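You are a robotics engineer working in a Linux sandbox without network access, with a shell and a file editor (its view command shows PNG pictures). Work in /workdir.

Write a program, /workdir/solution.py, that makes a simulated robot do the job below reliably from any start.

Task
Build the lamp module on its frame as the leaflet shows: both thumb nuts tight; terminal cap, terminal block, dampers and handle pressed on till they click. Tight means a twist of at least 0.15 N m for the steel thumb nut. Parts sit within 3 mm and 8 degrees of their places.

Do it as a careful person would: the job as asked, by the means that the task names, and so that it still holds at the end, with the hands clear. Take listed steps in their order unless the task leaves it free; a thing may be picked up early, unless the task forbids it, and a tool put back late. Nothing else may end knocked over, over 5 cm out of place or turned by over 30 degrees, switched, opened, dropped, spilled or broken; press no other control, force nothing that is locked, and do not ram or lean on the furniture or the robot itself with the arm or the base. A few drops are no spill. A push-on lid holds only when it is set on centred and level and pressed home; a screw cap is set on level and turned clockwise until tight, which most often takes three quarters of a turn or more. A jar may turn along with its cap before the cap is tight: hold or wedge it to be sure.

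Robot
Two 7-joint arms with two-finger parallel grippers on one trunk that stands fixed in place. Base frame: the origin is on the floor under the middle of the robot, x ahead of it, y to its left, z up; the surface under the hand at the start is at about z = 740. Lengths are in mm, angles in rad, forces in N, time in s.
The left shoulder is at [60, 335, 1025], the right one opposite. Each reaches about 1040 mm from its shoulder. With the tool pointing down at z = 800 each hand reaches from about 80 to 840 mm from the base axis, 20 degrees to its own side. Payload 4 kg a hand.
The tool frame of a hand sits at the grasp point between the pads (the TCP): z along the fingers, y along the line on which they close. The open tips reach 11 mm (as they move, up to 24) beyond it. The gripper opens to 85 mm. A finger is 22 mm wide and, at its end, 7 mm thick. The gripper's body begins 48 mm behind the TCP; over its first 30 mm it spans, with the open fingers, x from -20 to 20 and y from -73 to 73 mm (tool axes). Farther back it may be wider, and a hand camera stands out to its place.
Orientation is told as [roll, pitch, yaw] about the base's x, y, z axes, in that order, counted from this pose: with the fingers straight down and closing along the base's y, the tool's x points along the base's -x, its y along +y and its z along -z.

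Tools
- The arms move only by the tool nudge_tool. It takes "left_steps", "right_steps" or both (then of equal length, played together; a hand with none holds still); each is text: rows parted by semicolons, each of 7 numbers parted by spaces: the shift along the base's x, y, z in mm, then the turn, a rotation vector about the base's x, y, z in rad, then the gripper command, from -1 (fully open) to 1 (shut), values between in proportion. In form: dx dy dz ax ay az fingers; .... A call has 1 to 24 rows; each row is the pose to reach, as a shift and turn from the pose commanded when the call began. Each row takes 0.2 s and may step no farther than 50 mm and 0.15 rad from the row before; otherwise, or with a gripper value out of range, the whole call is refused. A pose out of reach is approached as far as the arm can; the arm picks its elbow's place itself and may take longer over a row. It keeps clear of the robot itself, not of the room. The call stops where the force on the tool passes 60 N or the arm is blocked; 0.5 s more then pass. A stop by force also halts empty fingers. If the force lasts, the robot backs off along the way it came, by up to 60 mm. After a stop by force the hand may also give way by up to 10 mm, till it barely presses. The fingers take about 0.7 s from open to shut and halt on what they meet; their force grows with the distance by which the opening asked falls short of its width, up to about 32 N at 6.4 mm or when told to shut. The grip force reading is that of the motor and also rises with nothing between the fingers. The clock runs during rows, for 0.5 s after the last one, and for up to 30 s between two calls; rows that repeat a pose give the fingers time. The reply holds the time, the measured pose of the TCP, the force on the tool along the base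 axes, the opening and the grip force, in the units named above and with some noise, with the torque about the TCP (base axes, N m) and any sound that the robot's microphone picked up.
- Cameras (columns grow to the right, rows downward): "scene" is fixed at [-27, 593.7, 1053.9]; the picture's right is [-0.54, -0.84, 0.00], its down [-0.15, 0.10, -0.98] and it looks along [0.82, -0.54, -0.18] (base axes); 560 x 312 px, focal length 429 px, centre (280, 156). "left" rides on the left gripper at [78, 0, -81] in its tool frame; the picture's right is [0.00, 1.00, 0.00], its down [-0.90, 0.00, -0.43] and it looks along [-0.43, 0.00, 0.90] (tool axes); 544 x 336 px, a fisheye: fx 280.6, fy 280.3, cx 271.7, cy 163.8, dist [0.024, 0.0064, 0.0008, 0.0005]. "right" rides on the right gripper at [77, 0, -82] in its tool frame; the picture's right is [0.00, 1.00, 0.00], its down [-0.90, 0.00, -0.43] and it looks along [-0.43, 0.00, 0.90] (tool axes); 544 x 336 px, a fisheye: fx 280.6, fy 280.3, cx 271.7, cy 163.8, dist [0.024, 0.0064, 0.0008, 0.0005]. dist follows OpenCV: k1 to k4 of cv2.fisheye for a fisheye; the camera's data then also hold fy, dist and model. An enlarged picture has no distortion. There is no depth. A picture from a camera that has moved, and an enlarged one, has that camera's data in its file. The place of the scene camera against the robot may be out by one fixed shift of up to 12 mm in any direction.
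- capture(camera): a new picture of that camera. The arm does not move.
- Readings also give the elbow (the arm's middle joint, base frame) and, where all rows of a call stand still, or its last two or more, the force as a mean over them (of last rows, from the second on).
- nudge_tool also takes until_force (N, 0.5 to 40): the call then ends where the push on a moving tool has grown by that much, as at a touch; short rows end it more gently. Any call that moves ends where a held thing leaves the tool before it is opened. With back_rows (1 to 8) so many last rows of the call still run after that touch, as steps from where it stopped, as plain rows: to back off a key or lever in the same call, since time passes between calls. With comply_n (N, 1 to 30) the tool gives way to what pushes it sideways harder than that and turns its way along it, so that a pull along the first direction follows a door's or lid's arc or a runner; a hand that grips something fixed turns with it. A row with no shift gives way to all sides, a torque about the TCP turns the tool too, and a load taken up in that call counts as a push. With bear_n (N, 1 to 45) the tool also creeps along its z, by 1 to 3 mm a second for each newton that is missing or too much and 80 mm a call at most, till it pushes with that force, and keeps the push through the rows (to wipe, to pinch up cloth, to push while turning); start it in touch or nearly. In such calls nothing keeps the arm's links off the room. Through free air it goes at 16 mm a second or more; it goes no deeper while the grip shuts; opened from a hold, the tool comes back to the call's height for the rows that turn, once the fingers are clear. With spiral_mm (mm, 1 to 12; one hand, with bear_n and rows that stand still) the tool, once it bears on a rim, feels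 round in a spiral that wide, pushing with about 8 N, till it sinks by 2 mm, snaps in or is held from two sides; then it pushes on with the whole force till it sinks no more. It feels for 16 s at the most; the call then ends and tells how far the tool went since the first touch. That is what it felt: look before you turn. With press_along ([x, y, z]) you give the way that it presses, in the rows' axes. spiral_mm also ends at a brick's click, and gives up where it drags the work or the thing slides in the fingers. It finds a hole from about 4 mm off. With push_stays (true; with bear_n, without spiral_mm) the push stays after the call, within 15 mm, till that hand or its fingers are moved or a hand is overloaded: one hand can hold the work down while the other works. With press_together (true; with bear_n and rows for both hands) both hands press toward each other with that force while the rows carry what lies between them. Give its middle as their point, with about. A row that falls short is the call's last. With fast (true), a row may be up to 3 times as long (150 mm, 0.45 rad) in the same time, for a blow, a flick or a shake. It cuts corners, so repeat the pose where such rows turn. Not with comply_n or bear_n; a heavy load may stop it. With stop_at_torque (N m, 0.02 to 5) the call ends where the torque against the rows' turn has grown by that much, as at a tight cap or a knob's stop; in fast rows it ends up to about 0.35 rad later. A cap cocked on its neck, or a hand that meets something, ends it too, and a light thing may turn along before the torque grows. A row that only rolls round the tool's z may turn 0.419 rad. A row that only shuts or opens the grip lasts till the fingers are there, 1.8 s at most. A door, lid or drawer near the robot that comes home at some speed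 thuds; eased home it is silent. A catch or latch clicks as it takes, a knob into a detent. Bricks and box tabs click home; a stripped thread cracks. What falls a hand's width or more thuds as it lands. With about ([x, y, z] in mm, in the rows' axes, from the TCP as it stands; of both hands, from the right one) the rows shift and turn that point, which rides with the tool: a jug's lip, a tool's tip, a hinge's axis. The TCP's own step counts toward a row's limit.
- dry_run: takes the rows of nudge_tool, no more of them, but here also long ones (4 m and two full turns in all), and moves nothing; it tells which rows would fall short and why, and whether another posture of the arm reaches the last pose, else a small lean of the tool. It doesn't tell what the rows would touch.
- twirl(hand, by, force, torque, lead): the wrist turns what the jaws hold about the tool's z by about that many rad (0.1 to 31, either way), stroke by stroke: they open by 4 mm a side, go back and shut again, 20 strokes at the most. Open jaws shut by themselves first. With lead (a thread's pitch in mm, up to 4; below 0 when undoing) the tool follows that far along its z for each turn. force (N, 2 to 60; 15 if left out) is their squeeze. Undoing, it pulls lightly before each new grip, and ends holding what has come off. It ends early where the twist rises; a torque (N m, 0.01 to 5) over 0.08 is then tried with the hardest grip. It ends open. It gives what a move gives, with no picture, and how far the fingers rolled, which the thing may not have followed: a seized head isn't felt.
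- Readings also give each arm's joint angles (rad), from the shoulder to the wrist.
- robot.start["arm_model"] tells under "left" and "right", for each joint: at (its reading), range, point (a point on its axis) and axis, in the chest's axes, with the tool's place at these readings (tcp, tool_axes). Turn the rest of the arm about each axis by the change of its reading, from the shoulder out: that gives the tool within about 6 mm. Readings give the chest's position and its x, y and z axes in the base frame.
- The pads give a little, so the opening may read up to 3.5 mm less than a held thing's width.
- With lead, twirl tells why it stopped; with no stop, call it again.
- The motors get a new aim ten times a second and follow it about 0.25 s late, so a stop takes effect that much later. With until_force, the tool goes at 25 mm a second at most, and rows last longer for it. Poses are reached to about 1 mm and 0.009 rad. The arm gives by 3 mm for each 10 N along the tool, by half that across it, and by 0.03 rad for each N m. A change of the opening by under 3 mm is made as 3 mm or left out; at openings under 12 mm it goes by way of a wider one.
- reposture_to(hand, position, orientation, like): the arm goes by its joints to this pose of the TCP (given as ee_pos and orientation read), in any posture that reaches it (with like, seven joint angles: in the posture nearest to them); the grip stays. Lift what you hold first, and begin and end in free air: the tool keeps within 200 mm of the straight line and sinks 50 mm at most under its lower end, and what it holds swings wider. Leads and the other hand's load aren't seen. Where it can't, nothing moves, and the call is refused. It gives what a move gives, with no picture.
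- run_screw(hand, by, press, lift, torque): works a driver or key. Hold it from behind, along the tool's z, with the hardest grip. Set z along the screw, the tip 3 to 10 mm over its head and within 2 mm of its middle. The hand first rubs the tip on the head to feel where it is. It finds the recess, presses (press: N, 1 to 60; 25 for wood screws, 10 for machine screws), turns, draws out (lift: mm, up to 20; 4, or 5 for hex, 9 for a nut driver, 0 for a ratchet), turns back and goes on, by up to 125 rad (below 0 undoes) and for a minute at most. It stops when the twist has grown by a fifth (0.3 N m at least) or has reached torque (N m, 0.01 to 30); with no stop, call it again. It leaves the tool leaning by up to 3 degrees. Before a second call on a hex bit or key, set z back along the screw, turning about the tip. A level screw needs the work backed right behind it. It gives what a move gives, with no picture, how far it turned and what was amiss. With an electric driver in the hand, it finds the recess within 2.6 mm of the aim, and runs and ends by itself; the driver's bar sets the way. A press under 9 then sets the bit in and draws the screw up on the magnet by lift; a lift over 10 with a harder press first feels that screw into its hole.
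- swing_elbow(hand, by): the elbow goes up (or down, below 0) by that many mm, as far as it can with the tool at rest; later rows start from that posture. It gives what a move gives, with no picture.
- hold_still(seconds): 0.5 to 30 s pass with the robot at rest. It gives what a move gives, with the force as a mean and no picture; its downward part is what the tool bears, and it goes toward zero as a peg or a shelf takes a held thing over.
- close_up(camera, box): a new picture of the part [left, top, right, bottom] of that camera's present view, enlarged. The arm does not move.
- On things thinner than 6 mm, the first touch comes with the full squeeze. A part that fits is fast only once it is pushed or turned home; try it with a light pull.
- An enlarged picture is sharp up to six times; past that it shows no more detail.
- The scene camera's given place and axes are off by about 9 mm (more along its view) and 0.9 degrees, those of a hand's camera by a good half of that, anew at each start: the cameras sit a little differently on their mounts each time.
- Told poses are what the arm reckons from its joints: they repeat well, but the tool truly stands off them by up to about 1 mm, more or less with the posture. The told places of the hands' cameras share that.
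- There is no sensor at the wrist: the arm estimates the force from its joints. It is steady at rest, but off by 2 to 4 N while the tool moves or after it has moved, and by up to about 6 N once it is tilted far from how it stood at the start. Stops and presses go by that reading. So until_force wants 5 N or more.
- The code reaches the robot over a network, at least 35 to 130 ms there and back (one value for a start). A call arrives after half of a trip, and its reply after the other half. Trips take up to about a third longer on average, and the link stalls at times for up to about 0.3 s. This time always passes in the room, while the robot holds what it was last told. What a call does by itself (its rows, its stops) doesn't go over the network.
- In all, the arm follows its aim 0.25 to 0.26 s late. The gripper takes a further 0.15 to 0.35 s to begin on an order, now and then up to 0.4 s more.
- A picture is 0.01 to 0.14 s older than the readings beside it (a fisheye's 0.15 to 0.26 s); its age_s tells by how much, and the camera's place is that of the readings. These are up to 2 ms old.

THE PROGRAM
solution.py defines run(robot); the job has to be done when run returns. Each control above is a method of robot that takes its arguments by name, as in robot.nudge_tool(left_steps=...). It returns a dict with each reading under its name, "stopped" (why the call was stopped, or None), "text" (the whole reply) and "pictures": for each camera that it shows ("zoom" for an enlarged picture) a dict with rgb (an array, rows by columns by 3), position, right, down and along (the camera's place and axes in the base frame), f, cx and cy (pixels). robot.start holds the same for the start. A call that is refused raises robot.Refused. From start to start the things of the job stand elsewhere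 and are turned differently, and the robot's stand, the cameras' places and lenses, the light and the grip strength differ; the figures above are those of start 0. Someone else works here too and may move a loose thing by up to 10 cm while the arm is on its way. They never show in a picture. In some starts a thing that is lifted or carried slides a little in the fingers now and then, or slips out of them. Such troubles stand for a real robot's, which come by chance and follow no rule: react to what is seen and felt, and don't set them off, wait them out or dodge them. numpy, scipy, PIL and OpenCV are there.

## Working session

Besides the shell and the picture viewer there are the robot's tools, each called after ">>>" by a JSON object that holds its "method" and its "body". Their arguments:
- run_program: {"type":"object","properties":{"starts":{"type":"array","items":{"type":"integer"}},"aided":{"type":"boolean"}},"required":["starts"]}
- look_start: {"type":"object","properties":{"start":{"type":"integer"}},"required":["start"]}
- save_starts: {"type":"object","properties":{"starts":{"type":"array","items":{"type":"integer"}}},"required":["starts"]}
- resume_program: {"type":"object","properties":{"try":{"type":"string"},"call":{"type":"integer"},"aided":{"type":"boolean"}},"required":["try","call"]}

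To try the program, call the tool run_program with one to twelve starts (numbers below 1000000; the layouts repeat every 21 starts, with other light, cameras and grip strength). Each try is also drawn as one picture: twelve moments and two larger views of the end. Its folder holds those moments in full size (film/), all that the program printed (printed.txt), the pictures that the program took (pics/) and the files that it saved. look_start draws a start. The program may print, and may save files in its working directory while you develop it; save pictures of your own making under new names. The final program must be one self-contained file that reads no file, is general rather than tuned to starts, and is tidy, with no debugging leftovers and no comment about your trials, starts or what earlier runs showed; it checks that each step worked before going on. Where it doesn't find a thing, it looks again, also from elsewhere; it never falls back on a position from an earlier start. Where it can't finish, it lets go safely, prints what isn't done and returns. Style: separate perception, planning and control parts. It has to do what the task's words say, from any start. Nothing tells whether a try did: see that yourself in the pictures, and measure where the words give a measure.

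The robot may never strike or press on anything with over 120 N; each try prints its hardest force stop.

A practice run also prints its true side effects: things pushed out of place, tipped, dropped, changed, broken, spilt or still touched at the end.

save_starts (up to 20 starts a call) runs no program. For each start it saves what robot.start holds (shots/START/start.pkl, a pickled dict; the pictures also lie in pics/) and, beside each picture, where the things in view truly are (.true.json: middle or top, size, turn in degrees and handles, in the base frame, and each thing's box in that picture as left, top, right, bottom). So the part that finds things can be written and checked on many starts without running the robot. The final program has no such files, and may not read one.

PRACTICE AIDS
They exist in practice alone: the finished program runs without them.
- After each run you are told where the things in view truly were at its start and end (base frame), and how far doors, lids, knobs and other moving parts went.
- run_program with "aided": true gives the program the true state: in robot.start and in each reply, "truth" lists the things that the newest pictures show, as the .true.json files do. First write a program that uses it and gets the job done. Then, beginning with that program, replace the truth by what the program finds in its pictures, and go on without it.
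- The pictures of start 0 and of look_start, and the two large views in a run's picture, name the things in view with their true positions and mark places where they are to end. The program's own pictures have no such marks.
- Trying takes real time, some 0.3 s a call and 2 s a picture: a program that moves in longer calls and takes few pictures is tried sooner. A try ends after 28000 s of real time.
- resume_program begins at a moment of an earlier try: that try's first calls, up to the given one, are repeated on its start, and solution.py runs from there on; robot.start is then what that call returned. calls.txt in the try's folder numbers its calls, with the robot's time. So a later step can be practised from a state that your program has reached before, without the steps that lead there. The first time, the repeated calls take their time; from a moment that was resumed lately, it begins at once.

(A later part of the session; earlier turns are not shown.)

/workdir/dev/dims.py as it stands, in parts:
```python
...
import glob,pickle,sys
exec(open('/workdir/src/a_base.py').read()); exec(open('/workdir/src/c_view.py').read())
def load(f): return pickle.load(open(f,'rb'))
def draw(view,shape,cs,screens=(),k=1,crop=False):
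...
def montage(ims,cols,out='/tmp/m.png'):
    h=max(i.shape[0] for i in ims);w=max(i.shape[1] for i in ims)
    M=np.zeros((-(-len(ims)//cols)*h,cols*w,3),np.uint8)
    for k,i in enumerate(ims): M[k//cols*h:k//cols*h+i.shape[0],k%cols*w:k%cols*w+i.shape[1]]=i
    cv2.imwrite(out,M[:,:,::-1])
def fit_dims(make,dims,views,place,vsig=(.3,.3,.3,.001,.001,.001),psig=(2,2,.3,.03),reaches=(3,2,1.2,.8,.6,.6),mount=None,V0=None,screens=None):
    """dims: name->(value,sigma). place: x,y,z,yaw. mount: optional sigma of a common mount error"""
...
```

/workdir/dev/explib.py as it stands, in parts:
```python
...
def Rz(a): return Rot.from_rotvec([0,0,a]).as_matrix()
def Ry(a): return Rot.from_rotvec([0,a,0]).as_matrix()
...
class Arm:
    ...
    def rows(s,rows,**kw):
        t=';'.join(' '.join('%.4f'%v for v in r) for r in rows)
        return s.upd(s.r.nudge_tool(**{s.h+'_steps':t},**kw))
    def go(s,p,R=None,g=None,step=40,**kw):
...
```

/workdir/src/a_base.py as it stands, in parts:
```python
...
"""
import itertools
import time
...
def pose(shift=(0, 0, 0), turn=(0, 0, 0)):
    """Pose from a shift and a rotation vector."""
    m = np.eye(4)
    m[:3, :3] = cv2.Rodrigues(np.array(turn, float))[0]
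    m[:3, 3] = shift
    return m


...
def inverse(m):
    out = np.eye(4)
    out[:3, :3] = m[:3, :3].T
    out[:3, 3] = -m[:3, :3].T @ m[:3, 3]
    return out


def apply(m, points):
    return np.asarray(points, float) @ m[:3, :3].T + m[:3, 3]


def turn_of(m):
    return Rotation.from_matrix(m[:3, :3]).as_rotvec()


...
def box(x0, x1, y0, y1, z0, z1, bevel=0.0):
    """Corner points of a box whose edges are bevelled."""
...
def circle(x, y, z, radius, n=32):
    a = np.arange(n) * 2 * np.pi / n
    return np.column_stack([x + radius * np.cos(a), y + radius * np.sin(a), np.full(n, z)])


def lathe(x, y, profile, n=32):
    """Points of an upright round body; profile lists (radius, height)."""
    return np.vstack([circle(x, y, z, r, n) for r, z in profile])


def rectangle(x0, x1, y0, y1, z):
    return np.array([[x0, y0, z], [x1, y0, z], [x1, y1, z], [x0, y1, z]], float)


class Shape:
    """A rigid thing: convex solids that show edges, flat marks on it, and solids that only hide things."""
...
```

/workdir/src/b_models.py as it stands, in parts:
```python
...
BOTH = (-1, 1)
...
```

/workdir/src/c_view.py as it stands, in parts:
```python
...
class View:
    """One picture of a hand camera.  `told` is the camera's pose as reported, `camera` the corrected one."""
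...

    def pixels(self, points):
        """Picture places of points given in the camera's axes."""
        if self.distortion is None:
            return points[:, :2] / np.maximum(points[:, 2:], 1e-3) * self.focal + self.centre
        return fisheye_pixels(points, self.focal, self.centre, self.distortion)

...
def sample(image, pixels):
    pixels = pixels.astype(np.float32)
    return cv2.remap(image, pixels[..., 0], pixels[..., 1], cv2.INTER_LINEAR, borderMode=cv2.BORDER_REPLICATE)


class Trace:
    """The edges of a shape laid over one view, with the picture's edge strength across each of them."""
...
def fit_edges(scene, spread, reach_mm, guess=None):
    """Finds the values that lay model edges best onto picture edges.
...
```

```bash
cd /workdir; head -50 runs/007*/printed.txt
```

```text
start t 2.2 [0. 0. 0.] [0.0, 0.0, 0.002] [-1.5, -0.1, 0.7] None
hold t 3.3 [-0.3  0.2  0.6] [-0.002, 0.0, 0.002] [-0.9, -0.4, 0.9] None
hold t 4.4 [-0.3  0.2  0.5] [-0.002, 0.0, 0.002] [-0.9, -0.1, 1.0] None
hold t 5.5 [-0.3  0.2  0.5] [-0.002, 0.0, 0.002] [-1.1, -0.1, 0.8] None
[0, 0, 0] t 6.2 [-0.3  0.2  0.5] [0.0, 0.0, 0.002] [-0.9, 0.0, 1.0] None
   hold t 7.3 [-0.3  0.2  0.5] [-0.002, 0.0, 0.002] [-0.9, -0.1, 0.8] None
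[0, 0, 0] t 8.1 [-0.3  0.2  0.5] [-0.002, 0.0, 0.002] [-0.9, -0.1, 0.7] None
   hold t 9.2 [-0.3  0.2  0.5] [0.0, 0.0, 0.002] [-0.9, -0.2, 0.8] None
[0.3, 0, 0] t 10.0 [-0.6  0.2  0.5] [-0.002, 0.0, 0.002] [-1.0, 0.0, 0.8] None
   hold t 11.1 [-0.6  0.2  0.5] [-0.002, 0.0, 0.002] [-0.9, 0.0, 0.8] None
[0.3, 0, 0] t 11.9 [-0.4  0.   0.3] [0.0, 0.0, 0.002] [-0.2, -0.7, 0.9] None
   hold t 13.0 [-0.2  0.1  0.8] [-0.002, 0.0, 0.002] [-0.3, -0.6, 1.0] None
[-0.3, 0, 0] t 13.8 [0.1 0.1 0.7] [-0.002, 0.0, 0.002] [-0.2, -0.8, 1.1] None
   hold t 14.9 [0.1 0.1 0.7] [-0.002, 0.0, 0.002] [-0.3, -0.7, 1.0] None
[-0.3, 0, 0] t 15.7 [0.4 0.1 0.8] [-0.002, 0.0, 0.002] [-0.1, -0.6, 1.1] None
   hold t 16.8 [0.4 0.1 0.7] [-0.002, 0.0, 0.002] [-0.3, -0.9, 1.1] None
[0, 0.5, 0] t 17.5 [-0.7  0.2  0.8] [-0.002, -0.002, 0.004] [-0.1, -1.4, 0.8] None
   hold t 18.6 [-0.7  0.2  0.7] [-0.002, 0.0, 0.002] [0.3, -1.3, 1.0] None
[0, 0.5, 0] t 19.4 [-0.4  0.6  0.7] [-0.002, 0.0, 0.002] [-0.2, -2.3, 0.0] None
   hold t 20.5 [-0.4  0.5  0.7] [-0.002, 0.0, 0.002] [-0.3, -2.6, 0.0] None
[0, -1, 0] t 21.3 [-0.7  0.4  0.6] [0.0, 0.0, 0.002] [-0.2, -1.3, -0.3] None
   hold t 22.4 [-0.7  0.5  0.6] [-0.002, 0.0, 0.002] [-0.3, -1.3, -0.4] None
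[0, 0, -1] t 23.2 [0.5 0.  0.5] [0.0, 0.0, 0.002] [-0.2, -1.5, 0.1] None
   hold t 24.3 [0.5 0.  0.8] [-0.002, 0.0, 0.002] [-0.3, -1.4, 0.6] None
[0, 0, -10] t 25.1 [ 0.1 -0.1  1. ] [-0.002, 0.0, 0.004] [-1.5, -2.1, 0.4] None
   hold t 26.2 [0.1 0.  1.1] [-0.002, 0.0, 0.002] [-1.6, -2.3, 0.3] None
[0, 0, -10] t 26.9 [-0.5 -0.2  0.3] [0.0, 0.0, 0.002] [0.9, -1.8, 1.7] None
   hold t 28.0 [-0.5  0.1  0.7] [-0.002, -0.002, 0.002] [0.8, -1.9, 1.9] None
[0, 0, 21] t 28.8 [-0.2  0.2  0.5] [-0.002, 0.0, 0.004] [0.4, -0.8, -0.4] None
   hold t 29.9 [-0.2  0.3  0.8] [-0.002, 0.0, 0.002] [0.7, -1.0, 0.2] None
[10, 0, 0] t 30.7 [-0.3  0.2  0.9] [-0.002, 0.0, 0.002] [-0.9, -0.7, 0.0] None
   hold t 31.8 [-0.3  0.3  1.1] [-0.002, -0.002, 0.002] [-1.3, -0.7, 0.1] None
[-10, 0, 0] t 32.6 [-0.4  0.4  0.6] [0.0, -0.002, 0.004] [2.0, -0.2, 1.1] None
   hold t 33.7 [-0.2  0.3  0.6] [-0.002, 0.0, 0.002] [2.1, -0.4, 0.8] None
[0, 20, 0] t 34.5 [-0.5 -0.5  0.4] [-0.002, -0.002, 0.002] [-1.0, -1.9, -0.5] None
   hold t 35.6 [-0.4 -0.3  0.3] [-0.002, 0.0, 0.002] [-0.8, -1.9, -0.5] None
[0, -20, 0] t 36.4 [-0.1  0.6  0.9] [0.0, 0.0, 0.004] [0.6, -1.4, -0.6] None
   hold t 37.5 [-0.1  0.2  1.1] [-0.002, 0.0, 0.002] [0.6, -1.2, 0.0] None
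[0, 0, 0] t 38.3 [-0.1  0.2  1. ] [-0.002, 0.0, 0.002] [0.3, -1.1, 0.1] None
   hold t 39.4 [-0.1  0.2  1. ] [-0.002, 0.0, 0.002] [0.5, -1.2, 0.1] None
push t 44.3 [-1.2  0.  -0.3] [-0.005, -0.012, 0.003] [3.6, -1.2, 8.0] None
push t 45.9 [-6.4  0.1  0.1] [-0.004, -0.012, 0.003] [4.1, -1.7, 8.7] None
push t 47.5 [-10.5   0.3  -0.2] [-0.004, -0.014, 0.003] [4.6, -1.4, 8.1] None
push t 49.1 [-16.1   0.4  -0.1] [-0.004, -0.014, 0.005] [5.3, -2.0, 9.0] None
push t 50.7 [-20.2   0.3  -0.2] [-0.004, -0.016, 0.005] [4.1, -1.6, 8.9] None
push t 52.3 [-25.9   0.2  -0.6] [-0.004, -0.012, 0.003] [4.8, -2.0, 7.4] None
push t 53.9 [-30.2   0.7   0.2] [-0.005, -0.012, 0.005] [4.3, -1.2, 7.3] None
push t 55.5 [-36.1   0.7   0.3] [-0.005, -0.012, 0.005] [4.3, -1.0, 6.0] None
t: 55.5
left_ee_pos: [654.9, 110.7, 775.0]
```

```bash
cd /workdir
cat > dev/e5.py <<'E'
def run(robot):
    L=Arm(robot,'left')
    R=Rz(0.279)@Ry(-0.15)
    L.go([728,47,860],R,1)
    def rep(n,c):
        r=L.last; print(n,'t',r['t'],(L.p-c).round(2),r['left_orientation'],r['left_ft_force'],r['stopped'])
    L.go([728,47,768],R)
    c=L.p.copy(); rep('at',0)
    for i in range(11):
        L.rows([[-.961*(k+1),-.276*(k+1),0,0,0,0,1] for k in range(5)],until_force=25); rep('push',c)
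    L.go(L.p+[5,0,0]); L.go(L.p+[0,0,60])
E
cat dev/explib.py dev/e5.py > solution.py
```

```text
(no output)
```

>>> {"method": "run_program", "body": {"starts": [18]}}

```text
start 18: the program ran to its end; ended at 24 s after 15 calls; force stops 0; side effects: none; picture: runs/008_start18/film.png
truly, at the start (base frame, mm): lamp frame middle [658.0, 27.0, 759.0], turned -74.0 degrees; front glass middle [615.0, 191.0, 745.0], turned -55.0 degrees; vent screen middle [770.0, -110.0, 762.0], turned -8.0 degrees; vent screen middle [765.0, -144.0, 762.0], turned -8.0 degrees; reflector lamp middle [804.0, 99.0, 768.0], turned -78.0 degrees; clamp plate middle [746.0, 285.0, 747.0], turned -99.0 degrees; air duct middle [760.0, -182.0, 764.0], turned -8.0 degrees; hour counter card middle [755.0, -219.0, 762.0], turned -8.0 degrees; steel thumb nut middle [610.0, 275.0, 755.0], turned -66.0 degrees; blue damper middle [555.0, 9.0, 748.0], turned -84.0 degrees; steel thumb nut middle [673.0, 342.0, 755.0], turned -73.0 degrees; blue damper middle [578.0, -116.0, 748.0], turned -86.0 degrees; terminal cap middle [724.0, 190.0, 748.0], turned -121.0 degrees; terminal block middle [800.0, -46.0, 752.0], turned -127.0 degrees; lamp handle middle [631.0, -240.0, 759.0], turned -113.0 degrees; slotted parts holder middle [762.0, -164.0, 748.0], turned -98.0 degrees
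truly, at the end (base frame, mm): lamp frame middle [624.0, 17.0, 759.0], turned -74.0 degrees; front glass middle [615.0, 191.0, 745.0], turned -55.0 degrees; vent screen middle [770.0, -110.0, 762.0], turned -8.0 degrees; vent screen middle [765.0, -144.0, 762.0], turned -8.0 degrees; reflector lamp middle [804.0, 99.0, 768.0], turned -78.0 degrees; clamp plate middle [746.0, 285.0, 747.0], turned -99.0 degrees; air duct middle [760.0, -182.0, 764.0], turned -8.0 degrees; hour counter card middle [755.0, -219.0, 762.0], turned -8.0 degrees; steel thumb nut middle [610.0, 275.0, 755.0], turned -66.0 degrees; blue damper middle [555.0, 9.0, 748.0], turned -84.0 degrees; steel thumb nut middle [673.0, 342.0, 755.0], turned -73.0 degrees; blue damper middle [578.0, -116.0, 748.0], turned -86.0 degrees; terminal cap middle [724.0, 190.0, 748.0], turned -121.0 degrees; terminal block middle [800.0, -46.0, 752.0], turned -127.0 degrees; lamp handle middle [631.0, -240.0, 759.0], turned -113.0 degrees; slotted parts holder middle [762.0, -164.0, 748.0], turned -98.0 degrees
at t 4.3 [727.8  46.7 767.8] [0.007, -0.15, 0.277] [-1.0, -0.1, 0.7] None
push t 5.9 [-5.2 -1.4  0.3] [0.007, -0.152, 0.277] [0.2, 0.2, 0.2] None
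push t 7.5 [-9.2 -2.8  0.9] [0.007, -0.152, 0.277] [-1.6, -0.9, 1.4] None
push t 9.1 [-14.3  -4.7   0.6] [0.007, -0.152, 0.277] [-0.1, -0.4, 0.1] None
push t 10.7 [-18.8  -5.1   0.4] [0.007, -0.152, 0.279] [0.2, -1.5, -0.5] None
push t 12.3 [-23.5  -7.3   0.2] [0.007, -0.152, 0.277] [3.4, -0.1, 2.8] None
push t 13.8 [-28.7  -8.6   0.5] [0.007, -0.152, 0.277] [1.0, -0.6, 0.8] None
push t 15.4 [-33.2 -10.2   0. ] [0.007, -0.152, 0.277] [2.2, -1.4, 1.2] None
push t 17.0 [-37.9 -11.4   0.3] [0.007, -0.152, 0.277] [2.1, -0.4, 0.8] None
push t 18.6 [-43.5 -12.2   0.4] [0.007, -0.152, 0.277] [1.2, -0.5, 0.6] None
push t 20.2 [-48.3 -13.8   0.6] [0.007, -0.152, 0.277] [0.6, -0.7, 1.8] None
push t 21.8 [-52.9 -15.8   0.9] [0.007, -0.152, 0.277] [2.1, 0.5, 0.8] None
```

```bash
cd /workdir
cat > dev/dparts2.py <<'E'
exec(open('/workdir/dev/dims.py').read())
M=load('/tmp/mounts18b.pkl');ML,MR=M['left'],M['right']
def vs(n,M): return [View(load(f),M) for f in sorted(glob.glob(f'runs/005_start18/{n}_?_zoom.pkl'))]
ims=[]
def do(n,make,dims,place,M,reaches=(3,2,2,1.2,.8,.6,.6),show=(0,1),z=740,**kw):
    v=vs(n,M); print(n); place=[place[0],place[1],z,np.radians(place[2])]
    sh,cs,V,dd=fit_dims(make,dims,v,place,reaches=reaches,vsig=(.7,.7,.7,.002,.002,.002),psig=(2,2,1,.03),**kw)
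    ims.extend(draw(v[k],sh,cs[k],crop=True) for k in show); return V
def lamp(a,h,b,R,zc,c,rn,z0,z1,rp,z2,z3,rt,bn):
    prof=[(R,h)]+[(R*np.cos(t),zc+c*np.sin(t)) for t in np.linspace(0.05,1.15,9)]
    return dict(solids=[box(-a,a,-a,a,0,h,b),lathe(0,0,prof),lathe(0,0,[(rn,z0),(rn,z1-bn),(rn-bn,z1)]),lathe(0,0,[(rp,z1),(rp,z2),(rt,z3)])],creases=False)
do('lamp',lamp,dict(a=(26,.01),h=(6,1),b=(.8,.1),R=(22.4,1),zc=(6.1,.01),c=(28,3),rn=(9,1),z0=(31,3),z1=(47.5,2),rp=(2.3,.5),z2=(54.5,1),z3=(56,.01),rt=(1.3,.5),bn=(.5,.1)),(804,98.5,-78),ML)
def plate(a,b,t,R,r,hx,ta,y0,y1,th,bv):
    return dict(solids=[box(-a,a,-b,b,0,t,bv)]+[box(-ta,ta,s*y0,s*y1,t,th,bv) for s in(-1,1)],marks=[circle(0,0,t,R),circle(hx,0,t,r),circle(-hx,0,t,r)],creases=False)
do('plate',plate,dict(a=(46,.01),b=(29,.3),t=(2.5,.5),R=(23.5,1),r=(3.2,.5),hx=(38,.5),ta=(18,1),y0=(27,.5),y1=(29,.01),th=(14,.01),bv=(.5,.05)),(746,285,-99),ML,show=(0,2),reaches=(2,1.2,.8,.6,.6))
cyl=lambda r,h,b,b0:dict(solids=[lathe(0,0,[(r-b0,0),(r,b0),(r,h-b),(r-b,h)])],creases=False)
do('damper',cyl,dict(r=(7.5,.5),h=(16,.01),b=(.8,.3),b0=(.3,.1)),(555,9,0),MR,show=())
def handle(r,y,a,b,z0,h,bv): return dict(solids=[lathe(0,s*y,[(r,0),(r,z0+2)]) for s in(-1,1)]+[box(-a,a,-b,b,z0,h,bv)],creases=False)
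do('handle',handle,dict(r=(6,.5),y=(16,.01),a=(6,.5),b=(23,.5),z0=(29,1),h=(39,1),bv=(2,.5)),(631,-240,-113),MR,show=())
def hold(a,b): return [box(s*(a-3),s*(a+3.2),-b-3.2,b+3.2,0,9.5) for s in(-1,1)]
def screen(a,b,h,bv,wa,z0,z1): return dict(solids=[box(-a,a,-b,b,0,h,bv)],marks=[np.array([(-wa,s*b,z0),(-wa,s*b,z1),(wa,s*b,z1),(wa,s*b,z0)])[::s] for s in(-1,1)],hidden=hold(20,2.5),creases=False)
do('screen',screen,dict(a=(20,.01),b=(2.5,.3),h=(28,.01),bv=(.7,.1),wa=(16,1),z0=(4,1),z1=(24,1)),(770,-110,-8),MR,z=748)
def duct(a,b,h,bv): return dict(solids=[box(-a,a,-b,b,0,h,bv)],hidden=hold(22,5.5),creases=False)
do('duct',duct,dict(a=(22,.01),b=(5.5,.3),h=(32,.01),bv=(1,.2)),(760,-182,-8),MR,z=748)
def card(a,b,h,bv,wa,z0,z1,wy): return dict(solids=[box(-a,a,-b,b,0,h,bv),box(-wa,wa,-wy,wy,z0,z1)],hidden=hold(11,2.5),creases=False)
do('card',card,dict(a=(11,.01),b=(2.5,.3),h=(28,.01),bv=(.7,.1),wa=(5,1),z0=(12,1),z1=(22,1),wy=(3,.3)),(755,-219,-8),MR,z=748,show=(0,1,2,3))
montage(ims,4)
E
time python3 dev/dparts2.py; python3 - <<'E'
import pickle,numpy as np
for s in range(20):
    st=pickle.load(open(f'/workdir/shots/{s}/start.pkl','rb'))
    o=[]
    for c in('left','right'):
        p=st['pictures'][c]; im=p['rgb'][150:300,170:370].reshape(-1,3).astype(float); m=np.median(im,0); o.append((m.astype(int).tolist(),np.log(m[[0,2]]/m[1]).round(2).tolist(),p['f']))
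    print(s,o)
E
```

```text
lamp
a=26.00(0.01) h=6.75(0.12) b=0.85(0.06) R=22.36(0.03) zc=6.10(0.01) c=28.24(0.19) rn=8.98(0.02) z0=31.00(3.00) z1=47.68(0.14) rp=2.32(0.03) z2=54.67(0.18) z3=56.00(0.01) rt=1.25(0.16) bn=0.56(0.08)
place [803.708  98.25  740.693  -1.361] mount [-0.  0.  0.  0.  0.  0.] support [0.83, 0.78, 0.81, 0.82]
plate
a=46.01(0.01) b=28.83(0.02) t=2.97(0.05) R=23.67(0.02) r=3.13(0.03) hx=37.97(0.04) ta=17.42(0.03) y0=26.77(0.03) y1=28.99(0.01) th=14.00(0.01) bv=0.31(0.03)
place [746.512 284.536 739.251  -1.722] mount [-0.  0.  0.  0.  0.  0.] support [0.77, 0.81, 0.76, 0.81]
damper
r=7.44(0.03) h=16.00(0.01) b=0.66(0.12) b0=0.28(0.10)
place [5.54161e+02 8.67100e+00 7.39330e+02 1.10000e-02] mount [ 0.  0.  0. -0.  0.  0.] support [0.96, 0.97, 0.96, 0.96]
handle
r=5.95(0.01) y=16.00(0.01) a=5.99(0.02) b=22.91(0.04) z0=28.06(0.10) h=39.22(0.10) bv=2.55(0.05)
place [ 630.587 -240.387  738.782   -1.977] mount [ 0. -0. -0.  0.  0. -0.] support [0.93, 0.92, 0.9, 0.93]
screen
a=20.00(0.01) b=2.51(0.02) h=28.00(0.01) bv=0.82(0.05) wa=15.47(0.03) z0=3.97(0.07) z1=22.06(0.06)
place [ 7.70217e+02 -1.10250e+02  7.45826e+02 -1.43000e-01] mount [ 0. -0. -0.  0. -0. -0.] support [0.67, 0.84, 0.86, 0.87]
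duct
a=22.00(0.01) b=5.48(0.02) h=32.00(0.01) bv=0.84(0.05)
place [ 7.59310e+02 -1.82508e+02  7.46522e+02 -1.45000e-01] mount [ 0. -0. -0.  0.  0.  0.] support [0.66, 0.86, 0.79, 0.75]
card
a=11.00(0.01) b=2.45(0.02) h=28.00(0.01) bv=0.87(0.05) wa=4.48(0.04) z0=13.28(0.10) z1=21.85(0.27) wy=2.71(0.03)
place [ 7.54316e+02 -2.18881e+02  7.46559e+02 -1.44000e-01] mount [ 0. -0. -0.  0.  0. -0.] support [0.82, 0.8, 0.83, 0.87]
0 [([105, 144, 117], [-0.32, -0.21], 280.6), ([116, 164, 134], [-0.35, -0.2], 280.6)]
1 [([85, 118, 91], [-0.33, -0.26], 280.6), ([100, 142, 114], [-0.35, -0.22], 280.6)]
2 [([102, 143, 118], [-0.34, -0.19], 280.6), ([99, 144, 119], [-0.37, -0.19], 280.6)]
3 [([95, 129, 101], [-0.31, -0.24], 280.6), ([111, 150, 118], [-0.3, -0.24], 280.6)]
4 [([115, 162, 135], [-0.34, -0.18], 280.6), ([118, 151, 117], [-0.25, -0.26], 280.6)]
5 [([124, 171, 141], [-0.32, -0.19], 280.6), ([125, 173, 141], [-0.32, -0.2], 280.6)]
6 [([118, 161, 130], [-0.31, -0.21], 280.6), ([92, 129, 103], [-0.34, -0.23], 280.6)]
7 [([124, 170, 138], [-0.32, -0.21], 280.6), ([125, 165, 130], [-0.28, -0.24], 280.6)]
8 [([131, 178, 145], [-0.31, -0.21], 280.6), ([104, 144, 117], [-0.33, -0.21], 280.6)]
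9 [([108, 143, 111], [-0.28, -0.26], 280.6), ([97, 138, 114], [-0.35, -0.19], 280.6)]
10 [([117, 166, 139], [-0.35, -0.18], 280.6), ([101, 140, 112], [-0.33, -0.22], 280.6)]
11 [([122, 170, 140], [-0.33, -0.19], 280.6), ([116, 162, 135], [-0.33, -0.18], 280.6)]
12 [([105, 147, 122], [-0.34, -0.19], 280.6), ([106, 151, 123], [-0.35, -0.21], 280.6)]
13 [([109, 151, 123], [-0.33, -0.21], 280.6), ([102, 149, 123], [-0.38, -0.19], 280.6)]
14 [([124, 171, 144], [-0.32, -0.17], 280.6), ([105, 119, 117], [-0.13, -0.02], 280.6)]
15 [([114, 158, 128], [-0.33, -0.21], 280.6), ([107, 149, 121], [-0.33, -0.21], 280.6)]
16 [([97, 139, 119], [-0.36, -0.16], 280.6), ([95, 132, 109], [-0.33, -0.19], 280.6)]
17 [([100, 145, 122], [-0.37, -0.17], 280.6), ([102, 151, 128], [-0.39, -0.17], 280.6)]
18 [([103, 143, 128], [-0.33, -0.11], 280.6), ([96, 140, 120], [-0.38, -0.15], 280.6)]
19 [([102, 149, 126], [-0.38, -0.17], 280.6), ([97, 139, 114], [-0.36, -0.2], 280.6)]
real	0m1.800s
user	0m2.338s
sys	0m0.123s
```

View /tmp/m.png

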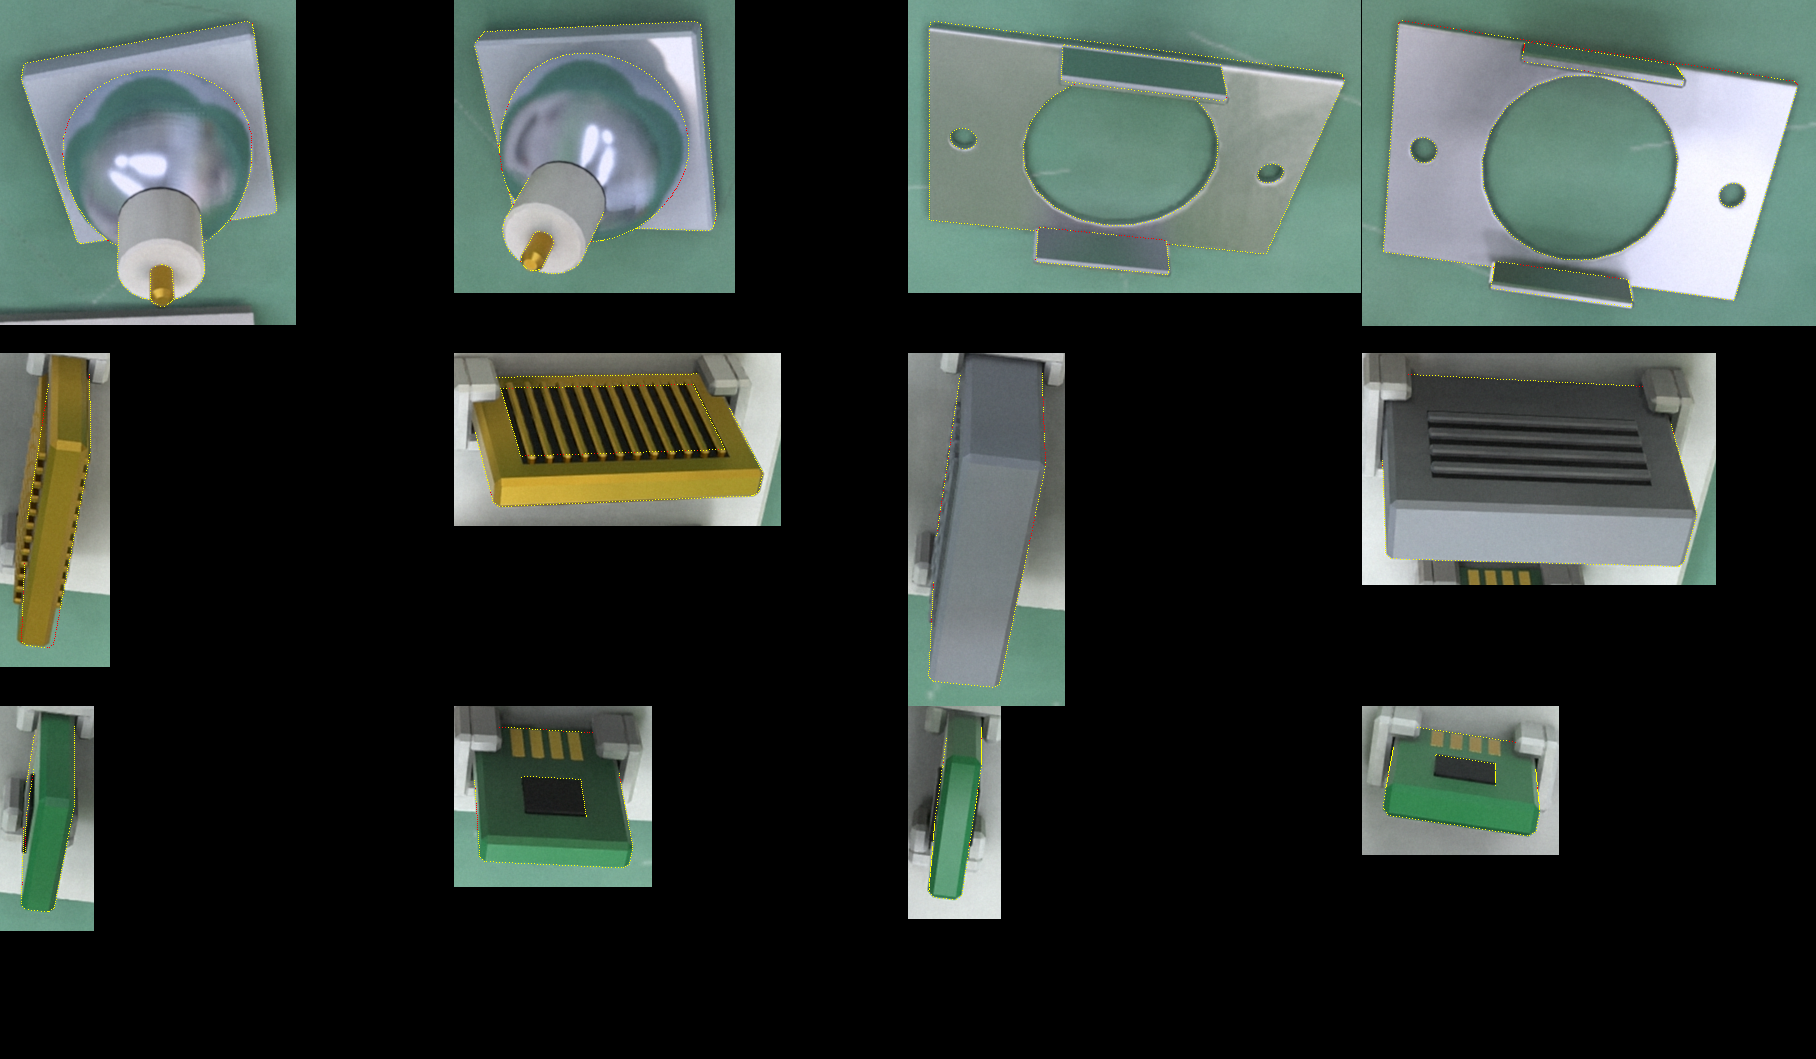

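```bash
cd /workdir && cat >> src/b_models.py <<'E'
DOME = [(22.4 * np.cos(a), 6.1 + 28.2 * np.sin(a)) for a in np.linspace(0.02, 1.16, 14)]
GLASS = Shape([box(-16, 16, -16, 16, 0, 10, 1.0)],
              [circle(0, 0, 10.1, 12.75), rectangle(-15.1, 15.1, -15.1, 15.1, 10.01)], creases=False)
LAMP = Shape([box(-26, 26, -26, 26, 0, 6.4, 0.85), lathe(0, 0, DOME), lathe(0, 0, [(9, 31), (9, 47.1), (8.45, 47.7)]),
              lathe(0, 0, [(2.32, 47.7), (2.32, 54.7), (1.25, 56)], 16)], creases=False)
SCREEN = Shape([box(-20, 20, -2.5, 2.5, 0, 28, 0.82)], hidden=[box(-15.5, 15.5, -3.1, 3.1, 4, 22)], creases=False)
PLATE = Shape([box(-46, 46, -28.9, 28.9, 0, 3, 0.3)] + [box(-17.4, 17.4, s * 26.8, s * 29, 3, 14, 0.3) for s in BOTH],
              [circle(0, 0, 3, 23.67), circle(-38, 0, 3, 3.13, 20), circle(38, 0, 3, 3.13, 20)], creases=False)
NUT = Shape([lathe(0, 0, [(7.5, 0), (7.5, 2.65)]), lathe(0, 0, [(5.47, 2.65), (5.47, 20.2)]),
             lathe(0, 0, [(11.28, 20.2), (11.28, 30)])], [circle(0, 0, 30, 2.69, 20)])
CAP = Shape([lathe(0, 0, [(7.7, 0), (7.96, 0.3), (7.96, 15.35), (7.3, 16)])], creases=False)
DUCT = Shape([box(-22, 22, -5.5, 5.5, 0, 32, 0.85)], creases=False)
BLOCK = Shape([box(-7.5, 7.5, -12, 12, 0, 24, 0.65)],
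              [circle(0, s * 6.1, 24.05, r, 20) for s in BOTH for r in (2.2, 3.43)], creases=False)
CARD = Shape([box(-11, 11, -2.5, 2.5, 0, 28, 0.85), box(-4.5, 4.5, -2.9, 2.9, 13.3, 21.9)], creases=False)
DAMPER = Shape([lathe(0, 0, [(7.2, 0), (7.46, 0.3), (7.46, 15.35), (6.8, 16)])], creases=False)
HANDLE = Shape([lathe(0, s * 16, [(5.96, 0), (5.96, 30.5)]) for s in BOTH] + [box(-6, 6, -22.95, 22.95, 28, 39.1, 2.55)],
               creases=False)


def tip_depth(gap):
    """How far the finger tips stand beyond the TCP at this opening."""
    return np.sqrt(57 ** 2 - (gap / 2 - 6) ** 2) - 32.5


def finger_solids(gap, s):
    """Pad, the rib behind it, knuckle and links of one finger, in tool axes."""
    y, tip = gap / 2, tip_depth(gap)
    outline = [(q * (6.3 + 4.7 * np.cos(a)), 4.7 * (1 - np.sin(a))) for q in BOTH for a in np.linspace(0, np.pi / 2, 5)]
    pad = [(x, s * (y + out), tip - up) for x, up in outline + [(-11, 37.4), (11, 37.4)] for out in (0, 6.6)]
    rib = [(q * 7.5, s * (y + out), tip - up) for q in BOTH
           for out, up in ((6.6, 7.1), (10.85, 7.1), (13.25, 10.7), (13.25, 36), (6.6, 36))]
    knuckle = [(q * 14, s * (y + out), tip - up) for q in BOTH
               for out, up in ((1, 38), (14, 36.5), (28, 41), (32, 47), (1, 52), (32, 52))]
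    links = [(q * 14, s * (y + out), tip - 52) for q in BOTH for out in (1, 32)]
    links += [(q * 20, s * (y + out), tip - 62) for q in BOTH for out in (0, 38)]
    links += [(q * 20, s * out, -85) for q in BOTH for out in (6, 72)]
    return [np.array(points) for points in (pad, rib, knuckle, links)]


HAND_BODY = [box(-20, 20, -42, 42, -48, -95), box(-39, 39, -42, 42, -95, -170),
             box(58, 98, -17, 17, -78, -118), box(-55, -28, -17, 17, -79, -135)]


@functools.lru_cache(maxsize=64)
def _fingers_shape(gap):
    left, right = finger_solids(gap, -1), finger_solids(gap, 1)
    return Shape(left[:2] + right[:2], hidden=left[2:] + right[2:])


def fingers_shape(gap):
    return _fingers_shape(round(gap, 1))
E
sed -i 's/^import itertools/import functools\nimport itertools/' src/a_base.py
cat >> src/c_view.py <<'E'


def match_edges(view, shape, camera_shape, changes, blur_mm, screens=()):
    """Scores many poses (camera_shape @ change) by how well the shape's edges meet edges of like direction."""
    trace = Trace(view, shape, camera_shape, screens, 0.6, 10)
    if len(trace.points) < 8:
        return np.zeros(len(changes))
    chosen = np.linspace(0, len(trace.points) - 1, min(len(trace.points), 160)).astype(int)
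    points, normals = trace.points[chosen], trace.normals[chosen]
    field = cv2.GaussianBlur(view.edge_field, (0, 0), max(blur_mm * trace.scale, 0.8))
    poses = camera_shape @ np.asarray(changes)
    moved = np.einsum("kij,nj->kni", poses[:, :3, :3], points) + poses[:, None, :3, 3]
    found = sample(field, view.pixels(moved.reshape(-1, 3)).reshape(len(poses), -1, 2))
    doubled = np.column_stack([normals[:, 0] ** 2 - normals[:, 1] ** 2, 2 * normals[:, 0] * normals[:, 1]])
    return np.sqrt(np.maximum((found * doubled).sum(2), 0)).mean(1)


def grid(*ranges):
    """All combinations of values from ranges given as (half width, step)."""
    return np.array(list(itertools.product(*[np.arange(-(half // step), half // step + 0.5) * step
                                             for half, step in ranges])))


def shifts(offsets):
    poses = np.tile(np.eye(4), (len(offsets), 1, 1))
    poses[:, :3, 3] = offsets
    return poses
E
python3 - <<'E'
p='/workdir/src/c_view.py';s=open(p).read()
s=s.replace('''    def pixels(self, points):''','''    @functools.cached_property
    def edge_field(self):
        """Thinned edges as vectors at twice their angle, so that both signs of contrast count alike."""
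        slopes = [cv2.Sobel(self.tone, cv2.CV_32F, *way, scale=1 / 8) for way in ((1, 0), (0, 1))]
        dx, dy = (2 * slope - slope.mean(2, keepdims=True) for slope in slopes)
        power = (dx * dx + dy * dy).mean(2)
        peak = cv2.dilate(power, np.ones((3, 3), np.uint8)) + 1e-9
        weight = (power / peak) ** 2 / (peak + 0.2 ** 2)
        return np.dstack([(dx * dx - dy * dy).mean(2) * weight, 2 * (dx * dy).mean(2) * weight])

    def pixels(self, points):''')
open(p,'w').write(s)
E
cat > src/d_find.py <<'E'


# ======================================================================================================
# Perception: the camera's mount, things on the bench, the part in the hand
# ======================================================================================================

def fit_mount(views, gaps, told_mount):
    """The camera's true pose in the tool, from views of the fingers.  Returns it with the edges' support."""
    camera_tool, fingers = inverse(told_mount), [fingers_shape(gap) for gap in gaps]
    offsets = grid((15, 1.5), (15, 1.5), (18, 3))
    changes = inverse(camera_tool) @ shifts(offsets) @ camera_tool
    scores = sum(match_edges(view, shape, camera_tool, changes, 0.8) for view, shape in zip(views, fingers))

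    def placed(values):
        return pose(values[:3]) @ camera_tool @ pose(turn=values[3:])

    def scene(values):
        return [(view, shape, placed(values), ()) for view, shape in zip(views, fingers)]

    values, support = fit_edges(scene, [8, 8, 8, 0.012, 0.012, 0.012], 2.4, [*offsets[scores.argmax()], 0, 0, 0])
    return inverse(placed(values)), min(support)
E
cat > dev/t1.py <<'E'
exec(open('/workdir/dev/dims.py').read()); exec(open('/workdir/src/b_models.py').read()); exec(open('/workdir/src/d_find.py').read())
M=load('/tmp/mounts18b.pkl')
for h in('left','right'):
  pics=[load(f'runs/006_start18/{h}_g{g:+.1f}.pkl') for g in(-1,-.5,0,.3,.6,.8,1)]
  mt=[]
  for p in pics:
    tool=np.eye(4);tool[:3,:3]=p['R']@np.diag([-1,1,-1]);tool[:3,3]=p['p']; mt.append(inverse(tool)@View(p).told)
  m0=pose(np.mean([m[:3,3] for m in mt],0),np.mean([turn_of(m) for m in mt],0))
  for ks in((4,),(3,),(1,),(1,4),(0,3),(1,3,5)):
    t=time.time(); m,s=fit_mount([View(pics[k]) for k in ks],[pics[k]['gap'] for k in ks],m0)
    e=m@inverse(m0@M[h]); print(h,ks,round(s,2),apply(e,[0,0,20]).round(2),(turn_of(e)*1000).round(1),round(time.time()-t,2))
E
python3 dev/t1.py
```

```text
left (4,) 0.86 [-0.25 -0.09 20.13] [-1.5  5.7 -1.7] 0.27
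left (3,) 0.9 [ 0.16 -0.15 19.56] [-1.3  1.8 -0.7] 0.22
left (1,) 0.85 [ 0.18 -0.16 19.71] [-1.8  3.3 -0.5] 0.2
left (1, 4) 0.8 [-0.05 -0.12 19.81] [-2.5  0.9 -1.2] 0.42
left (0, 3) 0.79 [ 0.13 -0.15 19.66] [-0.9  2.2  0.1] 0.4
left (1, 3, 5) 0.65 [ 0.04 -0.17 19.7 ] [-0.4  2.5  1.4] 0.62
right (4,) 0.93 [ 0.3   0.08 19.32] [-1.3  3.2 -1.9] 0.2
right (3,) 0.91 [ 0.05  0.08 19.71] [-1.9  3.  -1.7] 0.21
right (1,) 0.87 [ 0.62  0.07 18.89] [-0.9 -0.3 -1.4] 0.2
right (1, 4) 0.86 [ 0.48  0.09 19.  ] [-1.3 -0.2 -1.6] 0.39
right (0, 3) 0.78 [ 0.23  0.09 19.24] [-0.3 -4.1 -0.6] 0.37
right (1, 3, 5) 0.75 [ 0.22  0.08 19.35] [-0.8  0.5 -1. ] 0.62
```

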